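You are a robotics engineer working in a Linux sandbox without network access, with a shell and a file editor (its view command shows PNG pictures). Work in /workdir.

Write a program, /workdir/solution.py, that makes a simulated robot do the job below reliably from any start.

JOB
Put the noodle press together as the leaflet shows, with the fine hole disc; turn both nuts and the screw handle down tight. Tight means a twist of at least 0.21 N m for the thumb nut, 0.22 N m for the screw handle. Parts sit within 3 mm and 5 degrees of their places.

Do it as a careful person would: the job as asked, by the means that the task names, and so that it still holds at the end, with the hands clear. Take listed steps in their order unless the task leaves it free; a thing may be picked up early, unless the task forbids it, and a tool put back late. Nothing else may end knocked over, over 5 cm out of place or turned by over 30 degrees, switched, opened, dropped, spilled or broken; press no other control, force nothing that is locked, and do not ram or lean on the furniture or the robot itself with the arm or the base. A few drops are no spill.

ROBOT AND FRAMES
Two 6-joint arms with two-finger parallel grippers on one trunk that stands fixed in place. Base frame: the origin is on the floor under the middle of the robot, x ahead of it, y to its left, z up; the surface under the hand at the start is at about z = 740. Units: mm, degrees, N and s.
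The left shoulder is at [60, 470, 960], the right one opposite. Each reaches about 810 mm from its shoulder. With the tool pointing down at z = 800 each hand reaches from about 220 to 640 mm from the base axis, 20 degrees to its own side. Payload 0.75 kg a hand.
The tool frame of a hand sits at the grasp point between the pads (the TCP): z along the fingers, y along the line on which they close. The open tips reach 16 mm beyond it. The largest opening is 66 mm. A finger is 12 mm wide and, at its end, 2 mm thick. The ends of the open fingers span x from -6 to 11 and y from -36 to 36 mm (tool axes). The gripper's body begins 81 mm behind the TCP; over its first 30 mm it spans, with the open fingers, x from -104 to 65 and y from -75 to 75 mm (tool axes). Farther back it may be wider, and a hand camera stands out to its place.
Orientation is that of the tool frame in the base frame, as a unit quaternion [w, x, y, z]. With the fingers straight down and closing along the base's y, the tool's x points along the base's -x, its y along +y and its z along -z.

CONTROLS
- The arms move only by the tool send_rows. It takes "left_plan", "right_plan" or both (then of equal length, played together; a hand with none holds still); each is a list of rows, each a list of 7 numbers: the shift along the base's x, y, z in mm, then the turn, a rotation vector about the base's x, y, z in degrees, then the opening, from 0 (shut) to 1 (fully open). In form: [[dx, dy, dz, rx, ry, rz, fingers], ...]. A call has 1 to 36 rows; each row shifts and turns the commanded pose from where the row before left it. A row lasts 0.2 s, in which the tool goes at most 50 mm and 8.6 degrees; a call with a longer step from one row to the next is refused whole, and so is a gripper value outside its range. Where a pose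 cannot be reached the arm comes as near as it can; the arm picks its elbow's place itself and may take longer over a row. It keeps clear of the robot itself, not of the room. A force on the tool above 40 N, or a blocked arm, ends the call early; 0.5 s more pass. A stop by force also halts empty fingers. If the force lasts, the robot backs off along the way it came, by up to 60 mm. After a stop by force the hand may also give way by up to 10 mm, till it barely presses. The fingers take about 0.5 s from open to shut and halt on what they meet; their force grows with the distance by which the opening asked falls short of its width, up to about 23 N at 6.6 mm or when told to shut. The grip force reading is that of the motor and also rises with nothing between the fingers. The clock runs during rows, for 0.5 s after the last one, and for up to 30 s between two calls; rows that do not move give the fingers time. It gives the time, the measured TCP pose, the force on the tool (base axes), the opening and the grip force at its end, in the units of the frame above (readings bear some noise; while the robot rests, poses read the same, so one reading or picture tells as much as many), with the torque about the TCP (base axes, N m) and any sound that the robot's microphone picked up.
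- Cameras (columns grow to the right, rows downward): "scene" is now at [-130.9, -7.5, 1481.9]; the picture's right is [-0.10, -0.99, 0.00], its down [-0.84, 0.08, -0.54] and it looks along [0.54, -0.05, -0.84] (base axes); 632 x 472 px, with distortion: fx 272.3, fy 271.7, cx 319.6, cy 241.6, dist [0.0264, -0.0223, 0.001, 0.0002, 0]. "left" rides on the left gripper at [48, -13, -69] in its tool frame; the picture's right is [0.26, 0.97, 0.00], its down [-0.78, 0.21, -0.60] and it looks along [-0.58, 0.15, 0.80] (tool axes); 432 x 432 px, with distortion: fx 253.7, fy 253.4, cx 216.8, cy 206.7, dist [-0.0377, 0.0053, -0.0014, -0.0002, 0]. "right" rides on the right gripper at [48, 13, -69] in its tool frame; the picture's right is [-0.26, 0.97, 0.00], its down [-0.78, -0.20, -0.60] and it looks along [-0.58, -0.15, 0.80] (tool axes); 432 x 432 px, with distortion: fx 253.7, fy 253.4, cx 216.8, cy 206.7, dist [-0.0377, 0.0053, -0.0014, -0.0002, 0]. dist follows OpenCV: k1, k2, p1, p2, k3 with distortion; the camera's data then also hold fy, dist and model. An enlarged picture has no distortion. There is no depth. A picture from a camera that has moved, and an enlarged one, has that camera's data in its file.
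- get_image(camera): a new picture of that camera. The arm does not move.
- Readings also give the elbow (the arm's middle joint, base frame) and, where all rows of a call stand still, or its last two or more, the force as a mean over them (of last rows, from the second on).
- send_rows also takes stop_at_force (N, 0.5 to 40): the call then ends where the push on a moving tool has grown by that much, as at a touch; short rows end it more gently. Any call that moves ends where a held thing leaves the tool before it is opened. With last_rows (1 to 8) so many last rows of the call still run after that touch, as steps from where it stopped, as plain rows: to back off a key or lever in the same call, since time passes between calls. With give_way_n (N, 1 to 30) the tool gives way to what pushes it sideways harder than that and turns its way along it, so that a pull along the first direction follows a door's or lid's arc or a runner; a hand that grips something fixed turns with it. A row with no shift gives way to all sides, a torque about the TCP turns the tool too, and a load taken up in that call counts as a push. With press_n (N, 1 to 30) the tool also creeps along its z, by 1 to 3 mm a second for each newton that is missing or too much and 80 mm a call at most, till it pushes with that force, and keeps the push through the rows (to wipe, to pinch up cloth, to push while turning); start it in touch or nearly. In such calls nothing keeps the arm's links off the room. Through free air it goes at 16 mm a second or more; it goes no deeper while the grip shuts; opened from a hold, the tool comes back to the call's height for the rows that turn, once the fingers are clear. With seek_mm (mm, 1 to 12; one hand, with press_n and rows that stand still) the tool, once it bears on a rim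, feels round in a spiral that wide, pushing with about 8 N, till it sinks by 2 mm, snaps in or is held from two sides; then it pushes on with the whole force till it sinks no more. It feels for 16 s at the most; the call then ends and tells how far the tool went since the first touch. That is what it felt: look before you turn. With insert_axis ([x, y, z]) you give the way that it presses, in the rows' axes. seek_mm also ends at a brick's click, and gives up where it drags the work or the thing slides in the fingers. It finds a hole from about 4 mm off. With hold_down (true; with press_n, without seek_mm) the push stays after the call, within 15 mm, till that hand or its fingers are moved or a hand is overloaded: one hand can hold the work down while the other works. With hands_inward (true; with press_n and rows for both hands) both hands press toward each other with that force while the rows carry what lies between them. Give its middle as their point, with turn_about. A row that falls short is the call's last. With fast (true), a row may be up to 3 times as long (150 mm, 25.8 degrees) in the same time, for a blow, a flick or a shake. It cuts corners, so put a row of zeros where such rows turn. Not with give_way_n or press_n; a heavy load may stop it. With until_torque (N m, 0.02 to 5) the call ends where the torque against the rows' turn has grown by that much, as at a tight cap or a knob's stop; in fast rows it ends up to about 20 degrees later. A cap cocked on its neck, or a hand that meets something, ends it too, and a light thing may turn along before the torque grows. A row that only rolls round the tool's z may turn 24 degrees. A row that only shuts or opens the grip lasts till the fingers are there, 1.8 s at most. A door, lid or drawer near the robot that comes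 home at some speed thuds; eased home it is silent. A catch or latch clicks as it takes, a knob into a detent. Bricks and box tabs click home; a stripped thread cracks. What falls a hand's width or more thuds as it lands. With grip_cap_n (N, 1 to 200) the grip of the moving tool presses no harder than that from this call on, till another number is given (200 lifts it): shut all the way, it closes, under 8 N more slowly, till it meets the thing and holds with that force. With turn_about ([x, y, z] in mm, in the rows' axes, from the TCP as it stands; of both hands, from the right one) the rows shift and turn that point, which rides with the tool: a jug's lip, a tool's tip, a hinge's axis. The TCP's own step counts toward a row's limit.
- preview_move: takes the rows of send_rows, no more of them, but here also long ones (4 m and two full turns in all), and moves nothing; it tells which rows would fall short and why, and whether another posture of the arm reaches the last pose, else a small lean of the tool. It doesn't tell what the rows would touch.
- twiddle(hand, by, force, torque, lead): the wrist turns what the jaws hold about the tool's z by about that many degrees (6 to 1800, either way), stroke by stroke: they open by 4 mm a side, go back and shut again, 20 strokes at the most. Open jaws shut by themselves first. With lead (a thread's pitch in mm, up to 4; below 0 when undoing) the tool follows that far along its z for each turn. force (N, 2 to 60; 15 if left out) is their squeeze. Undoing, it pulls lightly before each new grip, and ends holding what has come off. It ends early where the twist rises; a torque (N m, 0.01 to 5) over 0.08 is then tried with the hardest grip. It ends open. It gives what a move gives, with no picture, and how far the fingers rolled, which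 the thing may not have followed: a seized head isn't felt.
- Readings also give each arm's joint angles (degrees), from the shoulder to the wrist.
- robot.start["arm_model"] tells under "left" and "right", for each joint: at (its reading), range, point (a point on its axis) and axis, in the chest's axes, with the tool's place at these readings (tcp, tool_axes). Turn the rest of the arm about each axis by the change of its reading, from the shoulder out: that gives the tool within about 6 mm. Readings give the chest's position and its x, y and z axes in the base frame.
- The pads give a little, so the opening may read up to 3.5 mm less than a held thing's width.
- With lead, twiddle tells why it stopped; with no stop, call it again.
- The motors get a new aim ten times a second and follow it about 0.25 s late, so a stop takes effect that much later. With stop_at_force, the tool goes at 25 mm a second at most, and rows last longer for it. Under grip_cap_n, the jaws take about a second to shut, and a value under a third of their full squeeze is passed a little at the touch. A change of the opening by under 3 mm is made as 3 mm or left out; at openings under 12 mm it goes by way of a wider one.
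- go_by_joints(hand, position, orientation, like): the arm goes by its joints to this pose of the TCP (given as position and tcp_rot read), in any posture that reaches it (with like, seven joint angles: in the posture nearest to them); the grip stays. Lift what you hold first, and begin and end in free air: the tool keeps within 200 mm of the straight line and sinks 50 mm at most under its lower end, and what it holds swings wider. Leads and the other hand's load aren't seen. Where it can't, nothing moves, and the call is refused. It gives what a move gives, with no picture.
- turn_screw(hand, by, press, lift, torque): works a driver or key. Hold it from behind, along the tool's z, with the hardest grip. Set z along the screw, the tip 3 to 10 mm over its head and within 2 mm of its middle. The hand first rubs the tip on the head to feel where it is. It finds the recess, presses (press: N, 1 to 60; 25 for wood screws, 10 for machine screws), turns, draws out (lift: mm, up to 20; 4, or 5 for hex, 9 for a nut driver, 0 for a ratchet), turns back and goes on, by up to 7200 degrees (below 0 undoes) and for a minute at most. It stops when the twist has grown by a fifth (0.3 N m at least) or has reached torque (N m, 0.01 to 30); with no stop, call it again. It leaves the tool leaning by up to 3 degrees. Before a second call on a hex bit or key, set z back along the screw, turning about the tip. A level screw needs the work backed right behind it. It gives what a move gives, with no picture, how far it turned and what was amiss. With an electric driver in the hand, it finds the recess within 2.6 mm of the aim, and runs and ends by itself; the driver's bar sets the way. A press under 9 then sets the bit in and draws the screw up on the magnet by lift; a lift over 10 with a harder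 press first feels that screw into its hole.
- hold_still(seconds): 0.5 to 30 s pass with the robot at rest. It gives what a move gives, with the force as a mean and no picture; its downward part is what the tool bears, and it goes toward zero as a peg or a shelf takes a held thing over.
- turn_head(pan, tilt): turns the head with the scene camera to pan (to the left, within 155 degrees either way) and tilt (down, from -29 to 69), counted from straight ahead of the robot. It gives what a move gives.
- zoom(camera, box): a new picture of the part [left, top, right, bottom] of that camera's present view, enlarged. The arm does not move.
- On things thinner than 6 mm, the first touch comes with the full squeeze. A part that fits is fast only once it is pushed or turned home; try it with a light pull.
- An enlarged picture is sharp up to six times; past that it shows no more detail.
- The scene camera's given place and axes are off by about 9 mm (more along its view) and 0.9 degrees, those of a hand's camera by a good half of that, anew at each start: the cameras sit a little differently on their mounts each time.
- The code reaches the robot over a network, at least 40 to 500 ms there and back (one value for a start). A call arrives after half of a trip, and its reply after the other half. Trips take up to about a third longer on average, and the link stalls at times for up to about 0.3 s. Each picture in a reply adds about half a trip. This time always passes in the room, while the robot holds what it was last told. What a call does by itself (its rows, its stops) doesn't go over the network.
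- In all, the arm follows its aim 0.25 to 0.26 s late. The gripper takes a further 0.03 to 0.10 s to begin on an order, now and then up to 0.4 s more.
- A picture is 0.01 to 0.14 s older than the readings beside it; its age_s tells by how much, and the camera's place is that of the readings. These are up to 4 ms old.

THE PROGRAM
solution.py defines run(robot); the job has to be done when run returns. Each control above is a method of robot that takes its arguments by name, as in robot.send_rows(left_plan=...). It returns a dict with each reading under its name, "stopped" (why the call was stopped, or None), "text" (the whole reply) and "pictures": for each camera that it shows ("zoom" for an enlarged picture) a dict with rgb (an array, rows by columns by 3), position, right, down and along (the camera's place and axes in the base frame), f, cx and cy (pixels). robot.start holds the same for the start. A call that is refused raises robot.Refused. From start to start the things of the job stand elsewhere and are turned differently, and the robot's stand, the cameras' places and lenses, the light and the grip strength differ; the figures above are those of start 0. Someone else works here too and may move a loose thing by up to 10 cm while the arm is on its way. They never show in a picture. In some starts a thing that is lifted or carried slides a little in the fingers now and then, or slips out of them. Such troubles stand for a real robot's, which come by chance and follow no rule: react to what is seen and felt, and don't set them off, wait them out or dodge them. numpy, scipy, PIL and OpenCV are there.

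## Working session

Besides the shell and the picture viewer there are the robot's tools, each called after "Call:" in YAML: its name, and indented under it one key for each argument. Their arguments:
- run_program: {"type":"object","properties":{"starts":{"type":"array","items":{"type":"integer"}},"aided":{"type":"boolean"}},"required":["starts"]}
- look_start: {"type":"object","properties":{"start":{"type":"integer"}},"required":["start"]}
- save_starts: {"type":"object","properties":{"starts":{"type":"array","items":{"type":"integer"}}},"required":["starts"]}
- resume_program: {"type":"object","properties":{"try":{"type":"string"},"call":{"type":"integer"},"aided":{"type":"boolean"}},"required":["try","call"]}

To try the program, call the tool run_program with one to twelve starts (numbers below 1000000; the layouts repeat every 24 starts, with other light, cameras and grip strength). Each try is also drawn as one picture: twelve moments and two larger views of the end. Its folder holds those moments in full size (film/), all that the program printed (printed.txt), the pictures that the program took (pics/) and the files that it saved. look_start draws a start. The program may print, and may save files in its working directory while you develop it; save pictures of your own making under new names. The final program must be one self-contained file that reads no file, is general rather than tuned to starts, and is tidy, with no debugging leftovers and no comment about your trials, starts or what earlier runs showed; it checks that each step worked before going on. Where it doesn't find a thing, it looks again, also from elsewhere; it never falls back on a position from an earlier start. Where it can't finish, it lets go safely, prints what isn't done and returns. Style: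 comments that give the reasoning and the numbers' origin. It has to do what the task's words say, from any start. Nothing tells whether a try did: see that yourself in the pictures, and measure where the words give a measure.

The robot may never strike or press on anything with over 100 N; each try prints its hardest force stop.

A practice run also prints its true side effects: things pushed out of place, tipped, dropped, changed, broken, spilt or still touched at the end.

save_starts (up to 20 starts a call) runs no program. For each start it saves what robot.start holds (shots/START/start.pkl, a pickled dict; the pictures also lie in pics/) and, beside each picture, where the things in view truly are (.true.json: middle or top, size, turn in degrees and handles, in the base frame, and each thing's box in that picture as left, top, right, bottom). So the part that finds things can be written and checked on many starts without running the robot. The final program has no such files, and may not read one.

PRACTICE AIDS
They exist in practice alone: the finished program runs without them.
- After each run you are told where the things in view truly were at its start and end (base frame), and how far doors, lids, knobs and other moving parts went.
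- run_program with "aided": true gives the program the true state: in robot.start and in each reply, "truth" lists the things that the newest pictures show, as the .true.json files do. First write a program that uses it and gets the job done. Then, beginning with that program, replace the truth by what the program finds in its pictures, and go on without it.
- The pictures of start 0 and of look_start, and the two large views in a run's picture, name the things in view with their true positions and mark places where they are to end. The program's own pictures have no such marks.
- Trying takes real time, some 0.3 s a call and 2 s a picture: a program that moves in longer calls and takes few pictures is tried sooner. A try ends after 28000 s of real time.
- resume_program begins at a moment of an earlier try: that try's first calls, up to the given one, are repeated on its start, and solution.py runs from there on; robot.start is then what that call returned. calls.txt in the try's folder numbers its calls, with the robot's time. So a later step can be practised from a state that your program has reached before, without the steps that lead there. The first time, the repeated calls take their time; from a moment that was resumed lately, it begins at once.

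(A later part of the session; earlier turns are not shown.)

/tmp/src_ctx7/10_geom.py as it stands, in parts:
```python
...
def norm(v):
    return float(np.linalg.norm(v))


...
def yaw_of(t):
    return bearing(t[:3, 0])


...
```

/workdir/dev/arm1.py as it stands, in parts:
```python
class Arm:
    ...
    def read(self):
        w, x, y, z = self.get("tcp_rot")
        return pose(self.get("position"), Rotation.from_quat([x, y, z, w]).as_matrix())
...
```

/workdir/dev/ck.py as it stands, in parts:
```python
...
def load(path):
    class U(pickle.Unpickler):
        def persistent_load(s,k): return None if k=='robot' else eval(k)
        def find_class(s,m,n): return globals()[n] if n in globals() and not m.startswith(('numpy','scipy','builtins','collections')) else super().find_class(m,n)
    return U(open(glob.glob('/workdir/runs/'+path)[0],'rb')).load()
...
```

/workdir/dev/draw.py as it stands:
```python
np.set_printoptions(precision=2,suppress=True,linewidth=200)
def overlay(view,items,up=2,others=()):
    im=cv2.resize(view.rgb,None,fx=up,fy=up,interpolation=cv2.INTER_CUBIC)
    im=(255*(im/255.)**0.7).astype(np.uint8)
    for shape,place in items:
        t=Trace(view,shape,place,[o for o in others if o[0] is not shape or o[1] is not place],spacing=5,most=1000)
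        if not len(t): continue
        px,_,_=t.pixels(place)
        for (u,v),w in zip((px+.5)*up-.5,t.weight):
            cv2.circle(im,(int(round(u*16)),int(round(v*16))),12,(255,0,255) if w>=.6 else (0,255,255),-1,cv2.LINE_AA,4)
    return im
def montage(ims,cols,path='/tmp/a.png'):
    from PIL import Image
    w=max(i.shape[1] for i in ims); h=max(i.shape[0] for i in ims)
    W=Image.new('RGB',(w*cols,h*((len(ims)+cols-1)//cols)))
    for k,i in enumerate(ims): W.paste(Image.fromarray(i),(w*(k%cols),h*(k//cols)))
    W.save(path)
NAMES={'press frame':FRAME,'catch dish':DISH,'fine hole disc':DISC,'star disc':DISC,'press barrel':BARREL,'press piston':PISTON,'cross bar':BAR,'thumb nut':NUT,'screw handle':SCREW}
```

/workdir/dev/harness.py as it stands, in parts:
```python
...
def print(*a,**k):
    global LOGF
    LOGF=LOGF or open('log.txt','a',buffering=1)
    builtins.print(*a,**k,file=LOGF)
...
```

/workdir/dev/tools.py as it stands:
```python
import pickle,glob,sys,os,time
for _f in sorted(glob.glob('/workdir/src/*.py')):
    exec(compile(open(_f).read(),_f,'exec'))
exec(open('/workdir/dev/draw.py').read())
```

```bash
cd /workdir; cat dev/harness.py; cat dev/plantest.py; cat dev/sub.py; cat tools/build.sh; ls dev runs | tr '\n' ' '
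```

```text
# ======== DEV HARNESS ========
import pickle,time,os,traceback,json,resource,builtins
exec(open('/workdir/dev/draw.py').read())
LOGF=None
def print(*a,**k):
    global LOGF
    LOGF=LOGF or open('log.txt','a',buffering=1)
    builtins.print(*a,**k,file=LOGF)
def say(*a): builtins.print(*a,flush=True); print(*a)
class Spy:
    def __init__(s,robot): s._r=robot; s.start=robot.start; s.n=0; s.truth={}; s.t=0; s._note(robot.start); s.f=open('readings.txt','a',buffering=1)
    def _note(s,r):
        s.t=r.get('time',s.t)
        if r.get('truth'): s.now=r['truth']; s.truth.update({t['name']+(str(i) if 'nut' in t['name'] else ''):t for i,t in enumerate(r['truth'])})
    def __getattr__(s,name):
        f=getattr(s._r,name)
        if name=='Refused': return f
        def g(**kw):
            s.n+=1; r=f(**kw); s._note(r)
            if name!='zoom':
                h='left' if 'left_plan' in kw else 'right'
                s.f.write(json.dumps([s.n,s.t,h,len(kw.get(h+'_plan',[])),*[r.get(h+'_'+k) for k in('position','joint angles','ft_force','torque','opening','finger_force')],r.get('stopped')])+'\n')
            if r.get('stopped'): print('  !! stop at call',s.n,name,r['stopped'])
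            if 'heard' in r.get('text','').lower(): print('  !! sound at',s.n,[l for l in r['text'].split('\n') if 'heard' in l.lower()])
            return r
        return g
SPY=None; LOGV=[]
_fitted=Rig.fitted
def fitted(self,*a,**k):
    f=_fitted(self,*a,**k); LOGV[:]=[f]; return f
Rig.fitted=fitted
_observe=Rig.observe
def observe(self,view,node,*a,**k):
    before=node.place; cam=view.camera
    ok=_observe(self,view,node,*a,**k); f=LOGV[-1]
    name=getattr(node,'name','fingers'); d=gap(before,f.place)
    tr=''
    if "now" in SPY.__dict__ and node not in self.arms:
        T=[t for t in SPY.now if NAMES.get(t['name']) is node.kind]
        if T:
            t=min(T,key=lambda t:norm(node.middle-t['centre'])); tr=' err %s tilt %.1f/%s'%(np.round(node.middle-t['centre'],1),tilt_of(node.place),t.get('tilt'))
    print('    [%d] %s sees %-7s %s sc %.2f n %d sur %.1f d %s%s'%(SPY.n,cam.name,name,'ok' if ok else 'NO',f.score,f.count,f.surprise,np.round(d,1),tr))
    os.makedirs('ov',exist_ok=True); big=view.width>700
    if not big or not os.path.exists('ov/%04d.pkl'%SPY.n) or not ok:
        pickle.dump(dict(jpg=cv2.imencode('.jpg',view.rgb,[cv2.IMWRITE_JPEG_QUALITY,95])[1],f=view.f,cx=view.cx,cy=view.cy,place=view.place,cam=cam.name,
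            things=[(t.kind.name,t.place) for t in self.things],jaws=[(a.opening,a.place) for a in self.arms],name=name,fit=f.place,ok=ok,prior=before,
            spread=self.belief.expect(node,cam)[1],truth=SPY.__dict__.get('now')),open('ov/%04d.pkl'%SPY.n,'wb'))
    return ok
Rig.observe=observe
_settle=Arm.settle
def settle(self,tool,*a,**k):
    n=SPY.n; _settle(self,tool,*a,**k); print('    settle %s in %d: %s'%(self.hand,SPY.n-n,gap(self.place,tool)))
Arm.settle=settle
def _globals():
    return {k:v for k,v in globals().items() if isinstance(v,(Kind,type)) and getattr(v,'__module__',None)==Kind.__module__}
def checkpoint(job,label=''):
    G=_globals(); ids={id(v):k for k,v in G.items()}; ids.update({id(v.shape):k+'.shape' for k,v in G.items() if isinstance(v,Kind)})
    class P(pickle.Pickler):
        def persistent_id(s,o): return 'robot' if o is job.rig.robot else ids.get(id(o))
    job.rig.last={k:v for k,v in job.rig.last.items() if k!='pictures'}
    with open('ck_%d.pkl'%SPY.n,'wb') as f: P(f).dump(job)
    print('== checkpoint',SPY.n,label,'t=%.0f cpu=%.0f'%(SPY.t,time.process_time()))
def restore(path):
    class U(pickle.Unpickler):
        def persistent_load(s,k): return SPY if k=='robot' else eval(k)
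    job=U(open(path,'rb')).load(); SPY.n=int(path.split('_')[-1][:-4])
    r0=[a.read for a in job.rig.arms]
    job.rig.call('hold_still',seconds=0.5)
    print('restored; arms off by',[gap(r,a.read) for r,a in zip(r0,job.rig.arms)])
    return job
def spy(robot):
    global SPY
    SPY=Spy(robot); return SPY
def truth(*names):
    for t in SPY.__dict__.get('now',[]):
        if any(n in t['name'].split() for n in names) and t['centre'][2]>758 or t['centre'][2]<700: print('    TRUTH',*[v for k,v in t.items() if k not in('box','size')])
def guarded(job,f):
    try: f()
    except Exception:
        checkpoint(job,'CRASH'); raise
np.set_printoptions(precision=1,suppress=True,linewidth=200)
# offline: run the planning logic on layouts, teleporting things
exec(open('/workdir/dev/tools.py').read()); exec(open('/workdir/dev/top.py').read())
exec(open('/workdir/dev/offl.py').read().split("def pano")[0].split('\n',2)[2])
LAY=pickle.load(open('/workdir/dev/lay.pkl','rb')); FK=Fake(24)
def setup(l):
    job=Job(FK); rig=job.rig
    for a in rig.arms: a.q=a.goal=PARK; a.correct(0)
    N=dict(leaflet=job.leaflet,frame=job.frame,block=job.block,dish=job.dish,barrel=job.barrel,piston=job.piston,bar=job.bar,screw=job.screw,disc=job.discs[0],star=job.discs[1],nut0=job.nuts[0],nut1=job.nuts[1])
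    for k,t in N.items(): t.put(None,l[k],flat(1)); rig.things.append(t)
    for d in job.discs:
        s=Thing(rig.belief,STAND); s.put(None,STAND.lying(*d.place[:2,3]),flat(1)); rig.things.append(s)
    return job
def randlay(seed):
    r=np.random.default_rng(seed); l0=LAY[r.integers(12)]; l={k:l0[k] for k in('leaflet','block','disc','star')}
    c=l0['leaflet'][1,3]; cy=l0['star'][1,3]-190; near=l0['star'][0,3]-25
    def fit(k,kind,xs,ys,room):
        for _ in range(2000):
            p=kind.lying(r.uniform(*xs),cy+r.uniform(*ys),r.uniform(0,360)); b=moved_balls(p,kind.balls)
            m=apply(p,kind.shape.middle)
            if b[:,0].min()>near-(15 if k!='screw' else 50) and abs(m[1])<545 and min(norm(m[:2]-(60,y)) for y in(470,-470))<720 and (inv(l['leaflet'])@[*m,1])[2]>40 and Obstacles([(KINDS[n],q) for n,q in l.items()]).room(b,False)>room: l[k]=p; return
        raise Exception(k)
    fit('frame',FRAME,(365,520),(-50,70),15); fit('dish',DISH,(420,620),(280,440),15); fit('bar',BAR,(390,630),(-420,-190),10); fit('screw',SCREW,(280,590),(-350,-40),10)
    fit('barrel',BARREL,(295,660),(-100,300),12); fit('piston',PISTON,(295,630),(-430,-50),12); fit('nut0',NUT,(305,650),(-350,50),10); fit('nut1',NUT,(305,650),(-350,50),10)
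    return l
class Done(Exception): pass
def simulate(n):
    job=setup(LAY[n] if n<12 else randlay(n)); rig=job.rig; F=job.frame; t0=time.time(); out=[]; bad=[]
    rig.near=job.discs[1].place[0,3]-70; G=globals()
    def shift(m): out.append('%s>%d,%d %s%.0f'%(m.thing.name,*m.seat.place[:2,3],m.arm.hand[0],m.cost)); m.thing.put(None,m.seat.place,flat(1))
    def carry(m,w):
        out.append('%s %s%.0f%s'%(m.thing.name,m.arm.hand[0],m.cost,'/t%.0f'%tilt_of(m.grip.hold@pose(turn=(180,0,0))) if m.thing.kind is DISH else '')); m.thing.put(m.seat.parent,m.seat.place,flat(1))
    def drag(rig,F,h): out.append('HAUL %s %d turn %.0f c%.0f'%(h.arm.hand,len(h.path)*10-10,wrap(yaw_of(h.path[-1])-yaw_of(h.path[0])),h.cost)); F.local=h.path[-1]
    def centre(rig,arm,dish,*a):
        o=list(Planner(rig,dish).options(rig.arms)); out.append('(re %s)'%('%.0f'%min(o,key=rating)[0] if o else 'NONE'))
        if not o: bad.append('no repinch%d'%len(job.done))
        if sum(rig.vantage(arm,dish.outline,230,r,but=dish) is not None for r in ((-30, 0, 30), (-150, -120, 120, 150), (-90, -60, 60, 90)))<2: bad.append('few views')
    _r=job.rehearse
    def reh(h=None):
        t=time.time(); r=_r(h)
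        if os.environ.get('V'): print('   reh',h and (h.arm.hand,len(h.path),round(h.cost,1),h.path[-1][:2,3].round(),round(yaw_of(h.path[-1])),[t.name for t in h.in_way]),r[0],round(r[1],1),'%.0fs'%(time.time()-t),flush=True)
        return r
    job.rehearse=reh
    job.shift,job.carry,G['drag'],G['centre'],G['screw_home']=shift,carry,drag,centre,lambda *a:None
    for k in range(40):
        if not job.pending(): break
        thing,seat,w=job.pending()[0]
        try:
            if job.advance(thing,seat,w):
                job.done.append(thing)
                if thing is job.screw: job.doubt_dish()
        except Trouble as t:
            bad.append(str(t)); cv2.imwrite('/tmp/f_%d.png'%n,topview(rig.layout(),'%d %s'%(n,bad),[[(rig.near,-650),(rig.near,650)],ring_of(60,0,5)[:,:2]+thing.middle[:2]])[...,::-1])
            if 'frame' in str(t): break
            thing.put(seat.parent,seat.place,flat(1))
    else: bad.append('LOOP')
    if bad or not os.environ.get('Q'): print(n,'%.0fs'%(time.time()-t0),bad,'; '.join(out),flush=True)
if __name__=='__main__':
  for n in map(int,sys.argv[1:]): simulate(n)
def sub(p,*pairs):
    p='/workdir/'+p; s=open(p).read()
    for a,b in zip(pairs[::2],pairs[1::2]):
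        assert a in s,(p,a); s=s.replace(a,b)
    open(p,'w').write(s)
def between(p,a,b,new):
    p='/workdir/'+p; s=open(p).read(); i=s.index(a); j=s.index(b,i) if b else len(s); open(p,'w').write(s[:i]+new+s[j:])
#!/usr/bin/env python3
import glob,sys,os
os.chdir('/workdir')
s='\n\n\n'.join(open(f).read().strip('\n') for f in sorted(glob.glob('src/*.py'))+sys.argv[1:])+'\n'
exec(compile(s,'s','exec'),{'__name__':'s'}); open('solution.py','w').write(s); print(s.count('\n'),'lines')
dev: arm1.py base0.py bundle.py calB.py calB2.py ck.py dims.py draw.py expB.py expC.py expD.py expE.py expF.py expG.py expH.py expI.py expJ.py fails.py fing.py fing2.py harness.py lagfit.py lay.pkl lay.py lifts.py log.py offl.py old_40_fit.py old_90_job.py plantest.py scn.pkl scn.py settle_test.py show.py sub.py tools.py top.py tq.py  runs: 002_start4 003_start4 004_start4 005_start0 006_start1 006_start7 007_start1 008_start0 008_start1 008_start10 008_start11 008_start2 008_start3 008_start4 008_start5 008_start6 008_start7 008_start8 008_start9 009_start0 010_start0 011_start24 011_start25 011_start26 011_start27 011_start28 011_start29 011_start30 011_start31 011_start32 011_start33 011_start34 011_start35 012_start0 013_start0 014_start0 015_start0 015_start28 016_start0 017_start0 017_start28 018_start0 019_start0 020_start0 021_start0 022_start0 023_start0 024_start0 025_start0 026_start0 027_start0 028_start0 029_start0 030_start0 031_start0 032_start0 033_start0 033_start1 033_start10 033_start11 033_start2 033_start3 033_start4 033_start5 033_start6 033_start7 033_start8 033_start9 034_start0 034_start1 034_start11 034_start2 034_start3 034_start5 034_start6 034_start7 034_start9 035_start0 035_start1 035_start11 035_start2 035_start5 035_start7 036_start0 036_start1 036_start11 036_start7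 037_start0 037_start1 037_start11 037_start7 
```

```bash
cd /workdir; cat dev/settle_test.py; cat dev/lifts.py; cat dev/show.py | head -50
```

```text
def run(robot):
    rig=Rig(spy(robot)); np.set_printoptions(precision=2,suppress=True,linewidth=200)
    arm=rig.arms[0]
    for a in rig.arms: a.follow(a.eased([a.goal,PARK]))
    q=np.array([-20,30,72,10,80,20.])
    arm.follow(arm.eased([arm.goal,q]))
    tool=arm.at(q); stroke=(arm.reach(shifted(tool,-10*UP),q)-q)/10
    side=np.where(abs(stroke)>0.006,np.sign(stroke),(-1,1,1,1,-1,-1))
    rng=np.random.default_rng(1); Z=np.eye(6)[5]
    def lin(qq,back,n): return list(np.linspace(qq-back,qq,n+1))
    def gen(qq,times,fs,roll=0,wig=0):
        n=len(fs); return [qq-(times*RUN_UP*side+3*stroke)*f-Z*side*roll*(n-1-k)+Z*wig*((n-1-k)%2) for k,f in enumerate(fs)]
    G=(1,1,.8,.55,.33,.17,.06,0); L=(1,1,.9,.75,.6,.45,.32,.21,.12,.06,.02,0)
    V={'gentle':lambda qq:gen(qq,1.5,G),'gentle+roll':lambda qq:gen(qq,1.5,G,1.1),'gentle+wig':lambda qq:gen(qq,1.5,G,0,1.3),
       'long':lambda qq:gen(qq,1.5,L),'long+wig':lambda qq:gen(qq,1.5,L,0,1.3),'short+wig':lambda qq:gen(qq,.8,(1,1,.6,.3,.1,0),0,1.3)}
    for label,f in V.items():
        E=[]
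        for k in range(17):
            t=shifted(tool,rng.normal(0,.7,3)); qq=arm.reach(t,q); p=f(qq)
            arm.follow([*arm.eased([arm.goal,p[0]],15)[1:],*p],learn=0)
            E.append(np.r_[gap(t,arm.place),arm.q-qq])
        E=np.array(E[1:]); say('  %-10s'%label,'lat %.2f z %.2f'%(norm(E.std(0)[:2]),E.std(0)[2]),'rot',E.std(0)[3:6],'q',E.std(0)[6:])
import json,re,glob,sys,numpy as np
for d in sorted(glob.glob('runs/%s_start*'%sys.argv[1])):
    R={}
    for l in open(d+'/readings.txt'):
        r=json.loads(l); R[r[0]]=r
    name=None
    for l in open(d+'/log.txt'):
        m=re.match(r'\[(\d+) t=\d+\] PICK (\S+( nut)?)',l)
        if m: name=m[2]
        m=re.match(r'\[(\d+) t=\d+\]   picked',l)
        if m and name in sys.argv[2:]:
            n=int(m[1]); ks=[k for k in sorted(R) if k<=n]; k=ks[-1]; a,b=R[ks[-2]],R[k]; c=R[[k for k in sorted(R) if k>n][0]]
            sh=np.array([60,470 if b[2]=='left' else -470]); 
            print(d[9:],name,n,'reach %.0f'%np.linalg.norm(b[4][:2]-sh),'elbow',b[5][3],'dz %.1f'%(b[4][2]-a[4][2]),b[6],'| next',c[4],c[6],(c[10] or '')[:40])
# usage: show.py run call [call...]  -> /tmp/a.png with overlays
exec(open('/workdir/dev/tools.py').read())
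K={k.name:k for k in list(globals().values()) if isinstance(k,Kind)}
class C: place=np.eye(4); arm=None
ims=[]; up=float(os.environ.get('UP',1)); d=sorted(glob.glob('/workdir/runs/'+sys.argv[1]+'*'))[0]
for n in sys.argv[2:]:
    e=pickle.load(open(d+'/ov/%04d.pkl'%int(n),'rb')); C.place=e['place']
    v=View(dict(rgb=cv2.imdecode(e['jpg'],1),f=e['f'],cx=e['cx'],cy=e['cy']),C)
    it=[(K[k].shape,p) for k,p in e['things']]+[(jaws(o),p) for o,p in e['jaws']]
    im=overlay(v,[] if os.environ.get('RAW') else it,up,it); cv2.putText(im,'%s %s %s'%(n,e['name'],e['ok']),(3,14),0,.5,(255,0,0),1); ims.append(im)
montage(ims,min(len(ims),int(os.environ.get('COLS',3))))
```

```bash
cd /workdir; python3 dev/lifts.py 034 bar barrel piston dish screw; python3 dev/lifts.py 033 bar; grep -h "stop at call" runs/034_start*/log.txt | grep -v "torque grew" | cut -c1-200
```

```text
start0 barrel 150 reach 472 elbow 88.0 dz 19.5 [0.5, 0.8, -7.6] | next [414.0, 136.0, 833.8] [-6.7, 6.4, -0.7] 
start0 dish 187 reach 380 elbow 76.3 dz 23.1 [7.0, -2.9, -5.6] | next [329.2, 37.3, 832.6] [4.8, -5.4, -5.9] 
start0 barrel 278 reach 486 elbow 80.8 dz 20.1 [2.8, -1.5, -7.8] | next [316.3, -79.2, 943.9] [2.2, -1.8, 1.0] 
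start0 piston 323 reach 391 elbow 107.4 dz 26.0 [-0.1, -0.5, -6.2] | next [317.7, -81.8, 980.2] [-0.4, 1.6, 1.9] 
start0 bar 372 reach 404 elbow 105.1 dz 20.9 [-1.2, -1.0, -9.9] | next [323.6, -84.5, 1003.4] [8.1, 11.0, -2.4] 
start0 screw 646 reach 311 elbow 126.1 dz 25.2 [-1.0, -1.1, -6.2] | next [355.4, -206.2, 924.4] [1.2, 0.1, -6.3] 
start0 screw 662 reach 222 elbow 105.3 dz 184.3 [6.0, 0.6, 2.4] | next [282.4, 35.4, 926.5] [-6.6, -13.3, -2.7] 
start0 dish 839 reach 420 elbow 110.2 dz 24.2 [5.7, 2.4, -5.6] | next [304.9, -121.4, 783.3] [-4.2, -2.9, 1.8] 
start1 piston 78 reach 507 elbow 77.3 dz 21.6 [-0.9, -0.9, -6.2] | next [500.2, -456.5, 854.8] [2.6, 0.6, 1.8] 
start1 dish 186 reach 532 elbow 87.3 dz 22.6 [6.5, 0.7, -5.2] | next [431.7, 118.6, 805.6] [0.8, -1.7, 3.5] 
start1 dish 223 reach 657 elbow 55.6 dz 24.2 [8.7, 8.0, -5.3] | next [456.8, -105.9, 826.9] [3.2, 1.5, 1.5] 
start1 dish 283 reach 505 elbow 71.2 dz 23.6 [10.0, 7.2, -6.0] | next [364.5, -74.7, 771.1] [-7.8, -6.4, 2.8] 
start1 barrel 390 reach 568 elbow 83.8 dz 18.4 [6.8, -4.6, -7.9] | next [317.1, -84.4, 926.9] [1.3, -1.8, 0.2] 
start1 piston 453 reach 441 elbow 97.4 dz 24.0 [-0.7, 0.5, -6.8] | next [327.1, -85.9, 982.3] [1.9, 2.6, 1.1] 
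start1 bar 518 reach 382 elbow 113.0 dz 22.5 [2.6, 0.7, -9.7] | next [315.1, -141.7, 1006.6] [2.7, 1.7, 0.0] 
start1 bar 542 reach 223 elbow 104.6 dz 139.6 [7.1, -0.1, 0.7] | next [302.3, -148.5, 999.8] [1.0, -1.0, 6.9] 
start11 dish 76 reach 447 elbow 84.9 dz 23.3 [8.9, 1.1, -6.8] | next [388.7, 362.6, 833.3] [7.6, 1.4, -4.2] 
start11 dish 115 reach 516 elbow 63.4 dz 23.9 [8.1, -8.3, -5.2] | next [496.5, 200.9, 783.8] [-7.4, 7.0, 2.8] 
start11 barrel 270 reach 513 elbow 73.7 dz 23.2 [0.8, -1.2, -6.8] | next [466.7, 247.9, 935.8] [1.1, -1.4, 0.9] 
start11 barrel 290 reach 226 elbow 104.5 dz 174.1 [7.1, -1.2, 0.7] | next [465.6, 245.9, 932.9] [-4.6, 3.5, -2.1] 
start11 piston 348 reach 350 elbow 117.9 dz 24.2 [-0.8, 0.1, -6.9] | next [277.5, -2.5, 848.7] [1.3, 1.7, 1.2] 
start11 piston 386 reach 514 elbow 72.4 dz 24.9 [0.0, 1.5, -5.4] | next [467.9, 245.5, 977.6] [1.2, -0.5, 2.7] 
start11 bar 449 reach 481 elbow 83.9 dz 17.3 [0.6, 1.3, -10.8] | next [309.9, 31.7, 797.9] [-5.8, -13.6, -3.9] 
start11 bar 501 reach 492 elbow 80.3 dz 19.6 [-0.7, -0.5, -10.1] | next [471.3, 244.7, 1001.0] [12.6, -6.9, -2.0] 
start11 screw 923 reach 510 elbow 78.3 dz 23.7 [-1.0, -0.1, -5.5] | next [301.6, 30.2, 799.4] [-2.4, -5.8, 0.8] 
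start11 screw 1004 reach 493 elbow 64.4 dz 23.3 [3.7, -8.9, -4.9] | next [401.9, 363.2, 1020.1] [1.6, -0.5, 2.1] 
start2 piston 69 reach 536 elbow 65.0 dz 22.8 [-1.2, 0.5, -5.4] | next [445.6, -383.5, 854.7] [8.7, 2.3, -3.8] 
start2 screw 90 reach 474 elbow 90.0 dz 24.1 [-0.2, 0.3, -5.7] | next [528.3, -491.3, 802.5] [1.3, 0.0, 2.3] 
start2 bar 151 reach 606 elbow 54.9 dz 1.2 [21.7, 7.2, -12.5] | next [600.8, -259.9, 760.3] [-6.6, -2.4, -1.0] stopped in row 6 (right hand): the force
start3 barrel 77 reach 443 elbow 97.0 dz 21.7 [-1.5, 1.4, -7.4] | next [379.9, 526.7, 833.1] [1.5, -1.6, 2.3] 
start3 dish 154 reach 422 elbow 57.0 dz 23.1 [14.4, 0.4, -5.8] | next [389.8, 204.0, 1032.8] [6.0, -8.9, 2.1] 
start3 dish 213 reach 498 elbow 100.7 dz 4.8 [0.3, 1.1, -5.4] | next [436.3, 148.6, 777.5] [-4.7, 7.0, 3.6] 
start3 dish 266 reach 438 elbow 89.7 dz 24.0 [5.0, -8.3, -6.3] | next [406.1, 205.1, 777.3] [-3.6, 7.2, 3.4] 
start3 dish 297 reach 439 elbow 89.9 dz 3.3 [3.9, -5.4, -6.5] | next [405.0, 207.1, 777.2] [-4.4, 6.9, 3.0] 
start3 dish 338 reach 499 elbow 101.3 dz 8.0 [2.5, -3.9, -7.5] | next [434.6, 149.9, 776.9] [-3.9, 3.4, 3.5] 
start3 barrel 448 reach 324 elbow 126.2 dz 22.4 [-1.4, -0.9, -9.1] | next [452.8, 198.2, 936.2] [1.7, -1.2, 2.7] 
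start3 piston 508 reach 623 elbow 60.3 dz 23.8 [0.7, 1.2, -4.9] | next [339.1, 38.0, 852.7] [6.6, 11.7, -4.0] 
start3 piston 551 reach 518 elbow 72.9 dz 22.4 [-1.1, 1.6, -6.4] | next [454.2, 195.8, 979.8] [2.3, -1.9, 3.0] 
start3 bar 601 reach 473 elbow 89.3 dz 15.6 [-0.7, 0.0, -10.9] | next [405.5, 8.2, 801.2] [1.5, 2.4, -1.4] 
start3 bar 643 reach 580 elbow 61.7 dz 13.3 [3.7, -4.3, -11.3] | next [452.7, 196.9, 1004.8] [12.6, -8.0, -1.5] 
start3 screw 996 reach 353 elbow 121.7 dz 23.5 [-0.5, -0.7, -7.0] | next [342.7, 35.5, 798.9] [-5.3, -10.8, 1.4] 
start3 screw 1039 reach 529 elbow 72.0 dz 22.8 [-0.4, 1.6, -6.3] | next [325.3, 196.1, 1079.5] [6.7, -7.6, 3.4] 
start5 dish 113 reach 408 elbow 85.2 dz 22.6 [8.1, 3.3, -6.1] | next [438.3, 407.4, 831.4] [8.0, 2.6, -4.4] 
start5 barrel 215 reach 347 elbow 122.0 dz 23.3 [-1.2, 1.5, -8.7] | next [531.4, 295.3, 934.9] [2.5, -0.8, 0.3] 
start5 piston 271 reach 539 elbow 65.8 dz 23.6 [-0.3, 0.0, -5.8] | next [535.3, 293.9, 979.1] [13.6, -5.4, 1.7] 
start5 bar 340 reach 693 elbow 52.1 dz 2.1 [17.0, -16.2, -12.3] | next [519.8, -19.9, 763.3] [-9.2, 10.1, 0.6] stopped in row 5 (left hand): the force 
start5 bar 361 reach 226 elbow 103.7 dz 354.5 [8.1, -0.2, -1.6] | next [487.4, 260.6, 1005.2] [-3.5, 5.6, -4.1] 
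start5 bar 441 reach 435 elbow 119.2 dz 20.0 [2.7, -0.3, -10.9] | next [514.9, 280.9, 1009.8] [-9.0, 6.0, -9.1] 
start5 screw 849 reach 328 elbow 129.8 dz 24.0 [-0.9, -0.8, -7.2] | next [362.0, -0.6, 796.6] [-0.6, 0.6, 1.0] 
start5 screw 887 reach 560 elbow 55.1 dz 23.2 [-0.6, 0.4, -4.8] | next [453.9, 398.7, 1135.3] [5.9, -1.0, 4.2] 
start6 dish 146 reach 614 elbow 74.9 dz 23.6 [5.7, 11.0, -6.2] | next [377.3, -193.0, 839.0] [1.2, 3.3, 1.5] 
start6 dish 182 reach 417 elbow 71.4 dz 24.0 [12.1, 1.5, -5.5] | next [446.8, -320.9, 775.0] [-9.6, -1.0, 3.6] 
start6 barrel 283 reach 679 elbow 57.1 dz 17.8 [5.4, 14.6, -6.9] | next [459.3, -277.0, 938.4] [1.2, -0.2, 1.1] 
start6 piston 334 reach 535 elbow 62.1 dz 22.3 [-1.0, -0.1, -6.1] | next [461.0, -279.1, 980.6] [2.0, 1.2, 2.1] 
start6 bar 402 reach 422 elbow 100.4 dz 18.4 [-1.2, -0.6, -11.3] | next [464.8, -278.9, 1003.8] [13.4, 5.8, -1.4] 
start6 screw 848 reach 239 elbow 139.2 dz 23.7 [-3.2, 0.6, -7.3] | next [405.8, -170.6, 905.5] [1.5, 1.6, 2.3] 
start6 dish 1063 reach 418 elbow 77.8 dz 22.2 [7.6, 8.1, -6.6] | next [374.8, -180.9, 810.6] [-7.8, -11.4, 2.7] 
start6 dish 1138 reach 494 elbow 78.8 dz 23.9 [7.5, 8.4, -6.6] | next [444.8, -152.5, 811.1] [-6.1, -10.1, 1.7] 
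start6 dish 1196 reach 419 elbow 77.3 dz 23.0 [7.3, 7.8, -6.7] | next [375.7, -178.3, 809.2] [-6.2, -10.5, 2.6] 
start6 dish 1244 reach 406 elbow 83.3 dz 23.9 [9.6, 0.6, -6.0] | next [437.6, -409.7, 805.6] [-3.4, 1.3, -4.1] 
start6 dish 1299 reach 414 elbow 85.4 dz 23.5 [6.0, 7.2, -6.2] | next [372.7, -185.8, 811.4] [-5.5, -10.3, 2.7] 
start6 dish 1361 reach 413 elbow 85.3 dz 23.4 [4.0, 4.9, -6.2] | next [372.5, -186.9, 810.0] [-5.8, -9.8, 2.8] 
start6 dish 1418 reach 413 elbow 87.7 dz 24.6 [6.3, 7.2, -5.7] | next [374.2, -190.2, 812.0] [-5.8, -9.8, 2.3] 
start6 dish 1470 reach 490 elbow 86.1 dz 22.1 [5.2, 6.3, -6.2] | next [437.9, -149.5, 810.6] [-6.0, -10.9, 3.1] 
start6 dish 1519 reach 424 elbow 58.6 dz 24.2 [15.0, 1.7, -5.9] | next [459.5, -415.5, 803.9] [9.3, 0.9, -6.4] 
start7 dish 87 reach 447 elbow 93.6 dz 24.6 [3.8, -2.5, -6.0] | next [511.3, 39.7, 801.0] [0.0, 0.8, 1.2] 
start7 dish 150 reach 564 elbow 86.7 dz 23.9 [0.7, -0.4, -5.1] | next [496.8, 69.7, 805.8] [-8.3, 7.4, 1.3] 
start7 dish 195 reach 679 elbow 62.2 dz 21.7 [8.3, 6.1, -6.6] | next [427.0, -181.4, 992.2] [1.6, 0.7, 3.3] 
start7 barrel 314 reach 618 elbow 45.7 dz 26.2 [-0.6, 0.0, -7.9] | next [361.4, -80.5, 939.9] [0.5, 1.4, 0.6] 
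start7 piston 362 reach 239 elbow 144.1 dz 24.4 [0.4, 0.8, -8.0] | next [362.8, -81.3, 982.1] [-7.1, -10.2, -4.2] 
start7 bar 413 reach 377 elbow 115.5 dz 20.8 [-1.3, 0.7, -10.1] | next [366.2, -82.1, 999.8] [10.1, 13.0, -1.8] 
start7 screw 694 reach 489 elbow 83.6 dz 21.4 [3.5, 0.9, -5.7] | next [378.8, -206.8, 920.9] [7.2, 5.3, -1.8] 
start9 dish 89 reach 485 elbow 84.5 dz 26.0 [2.0, -0.2, -5.2] | next [505.5, 432.3, 798.6] [-11.1, 0.7, 0.4] 
start9 dish 159 reach 439 elbow 84.5 dz 24.6 [9.1, 1.0, -6.3] | next [392.5, 275.9, 1035.1] [2.2, -0.9, -4.7] 
start9 barrel 265 reach 595 elbow 54.9 dz 19.3 [0.0, -0.4, -8.3] | next [477.1, 242.2, 941.7] [1.0, -0.7, 0.8] 
start9 piston 315 reach 630 elbow 54.4 dz 22.8 [-0.7, 0.5, -5.7] | next [473.4, 245.5, 983.6] [0.7, -0.7, 3.2] 
start9 bar 369 reach 526 elbow 69.2 dz 15.6 [3.0, 2.4, -10.6] | next [353.8, 1.8, 806.6] [2.0, 2.4, -1.3] 
start9 bar 411 reach 555 elbow 56.9 dz 18.6 [0.3, -0.1, -10.2] | next [479.2, 242.4, 1004.3] [12.5, -8.8, -2.5] 
start9 screw 787 reach 655 elbow 54.5 dz 22.6 [9.0, -12.5, -6.3] | next [387.5, 132.8, 941.7] [6.7, -7.6, -1.2] 
  !! stop at call 116 send_rows stopped in row 5 (right hand): the held thing left the tool; the commanded pose is now the measured one
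  !! stop at call 170 send_rows stopped in row 7 (left hand): the held thing left the tool; the commanded pose is now the measured one
  !! stop at call 117 send_rows stopped in row 4 (right hand): the held thing left the tool; the commanded pose is now the measured one
  !! stop at call 152 send_rows stopped in row 6 (right hand): the force on the tool passed its limit at 40 N (the readings are from after the stop); the commanded pose is now the measured one
  !! stop at call 153 send_rows stopped in row 6 (right hand): the force on the tool passed its limit at 40 N (the readings are from after the stop); the commanded pose is now the measured one
  !! stop at call 155 send_rows stopped in row 5 (right hand): the force on the tool passed its limit at 40 N (the readings are from after the stop); the commanded pose is now the measured one
  !! stop at call 156 send_rows stopped in row 4 (right hand): the force on the tool passed its limit at 40 N (the readings are from after the stop); the commanded pose is now the measured one
  !! stop at call 157 send_rows stopped in row 6 (right hand): the force on the tool passed its limit at 40 N (the readings are from after the stop); the commanded pose is now the measured one
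  !! stop at call 158 send_rows stopped in row 5 (right hand): the force on the tool passed its limit at 40 N (the readings are from after the stop); the commanded pose is now the measured one
  !! stop at call 159 send_rows stopped in row 4 (right hand): the force on the tool passed its limit at 40 N (the readings are from after the stop); the commanded pose is now the measured one
  !! stop at call 160 send_rows stopped in row 4 (right hand): the force on the tool passed its limit at 40 N (the readings are from after the stop); the commanded pose is now the measured one
  !! stop at call 341 send_rows stopped in row 5 (left hand): the force on the tool passed its limit at 40 N (the readings are from after the stop); the commanded pose is now the measured one
  !! stop at call 342 send_rows stopped in row 5 (left hand): the force on the tool passed its limit at 40 N (the readings are from after the stop); the commanded pose is now the measured one
  !! stop at call 343 send_rows stopped in row 6 (left hand): the arm was blocked; the commanded pose is now the measured one
  !! stop at call 344 send_rows stopped in row 5 (left hand): the force on the tool passed its limit at 40 N (the readings are from after the stop); the commanded pose is now the measured one
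  !! stop at call 345 send_rows stopped in row 5 (left hand): the force on the tool passed its limit at 40 N (the readings are from after the stop); the commanded pose is now the measured one
  !! stop at call 397 send_rows stopped in row 3 (left hand): the held thing left the tool; the commanded pose is now the measured one
  !! stop at call 2232 send_rows stopped in row 6 (left hand): the force on the tool passed its limit at 40 N (the readings are from after the stop); the commanded pose is now the measured one
  !! stop at call 2254 send_rows stopped in row 2 (left hand): the force on the tool passed its limit at 40 N (the readings are from after the stop); the commanded pose is now the measured one
  !! stop at call 2275 send_rows stopped in row 6 (left hand): the force on the tool passed its limit at 40 N (the readings are from after the stop); the commanded pose is now the measured one
  !! stop at call 2540 send_rows stopped in row 6 (left hand): the held thing left the tool; the commanded pose is now the measured oneTraceback (most recent call last):
  File "/workdir/dev/lifts.py", line 4, in <module>
    for l in open(d+'/readings.txt'):
             ~~~~^^^^^^^^^^^^^^^^^^^
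FileNotFoundError: [Errno 2] No such file or directory: 'runs/033_start0/readings.txt'
```

```bash
cd /workdir; cat dev/top.py; cat dev/tools.py; python3 - <<'E'
exec(open('/workdir/dev/tools.py').read()); exec(open('/workdir/dev/top.py').read())
LAY=pickle.load(open('/workdir/dev/lay.pkl','rb'))
for i,l in enumerate(LAY):
    m=l['bar'][:2,3]; f=l['frame'][:2,3]
    print(i,'bar',m.round(),round(yaw_of(l['bar'])),'dist',[round(norm(m-(60,y))) for y in(470,-470)],'frame',f.round(),round(yaw_of(l['frame'])),[round(norm(f-(60,y))) for y in(470,-470)])
E
```

```text
def topview(things,title='',extra=()):
    s=0.42; im=np.full((int(620*s),int(1300*s),3),255,np.uint8)
    P=lambda p:np.c_[(650-p[:,1])*s,(820-p[:,0])*s].astype(np.int32)
    for y in(470,-470):
        for r in(495,596): cv2.circle(im,tuple(int(v) for v in P(np.array([[60,y]]))[0]),int(r*s),(215,215,215),1)
    col={'frame':(0,120,0),'dish':(120,120,120),'disc':(200,150,0),'barrel':(160,90,0),'piston':(0,0,200),'bar':(0,170,120),'nut':(255,120,0),'screw':(220,0,0),'block':(90,60,30),'leaflet':(170,170,255),'stand':(0,0,0)}
    for kind,place in things:
        for b in kind.bulk:
            pts=apply(place,Kind._skin(*b)[:,:3]); cv2.polylines(im,[cv2.convexHull(P(pts))],True,col[kind.name],1,cv2.LINE_AA)
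    for pts in extra: cv2.polylines(im,[P(np.array(pts))],False,(255,0,255),1,cv2.LINE_AA)
    cv2.putText(im,title,(3,14),0,.45,(0,0,0),1); cv2.rectangle(im,(0,0),im.shape[1::-1],(0,0,0),1); return im
KINDS=dict(leaflet=LEAFLET,frame=FRAME,block=BLOCK,dish=DISH,barrel=BARREL,piston=PISTON,bar=BAR,screw=SCREW,disc=DISC,star=DISC,nut0=NUT,nut1=NUT)
import pickle,glob,sys,os,time
for _f in sorted(glob.glob('/workdir/src/*.py')):
    exec(compile(open(_f).read(),_f,'exec'))
exec(open('/workdir/dev/draw.py').read())Traceback (most recent call last):
  File "<stdin>", line 4, in <module>
TypeError: 'int' object is not subscriptable
```

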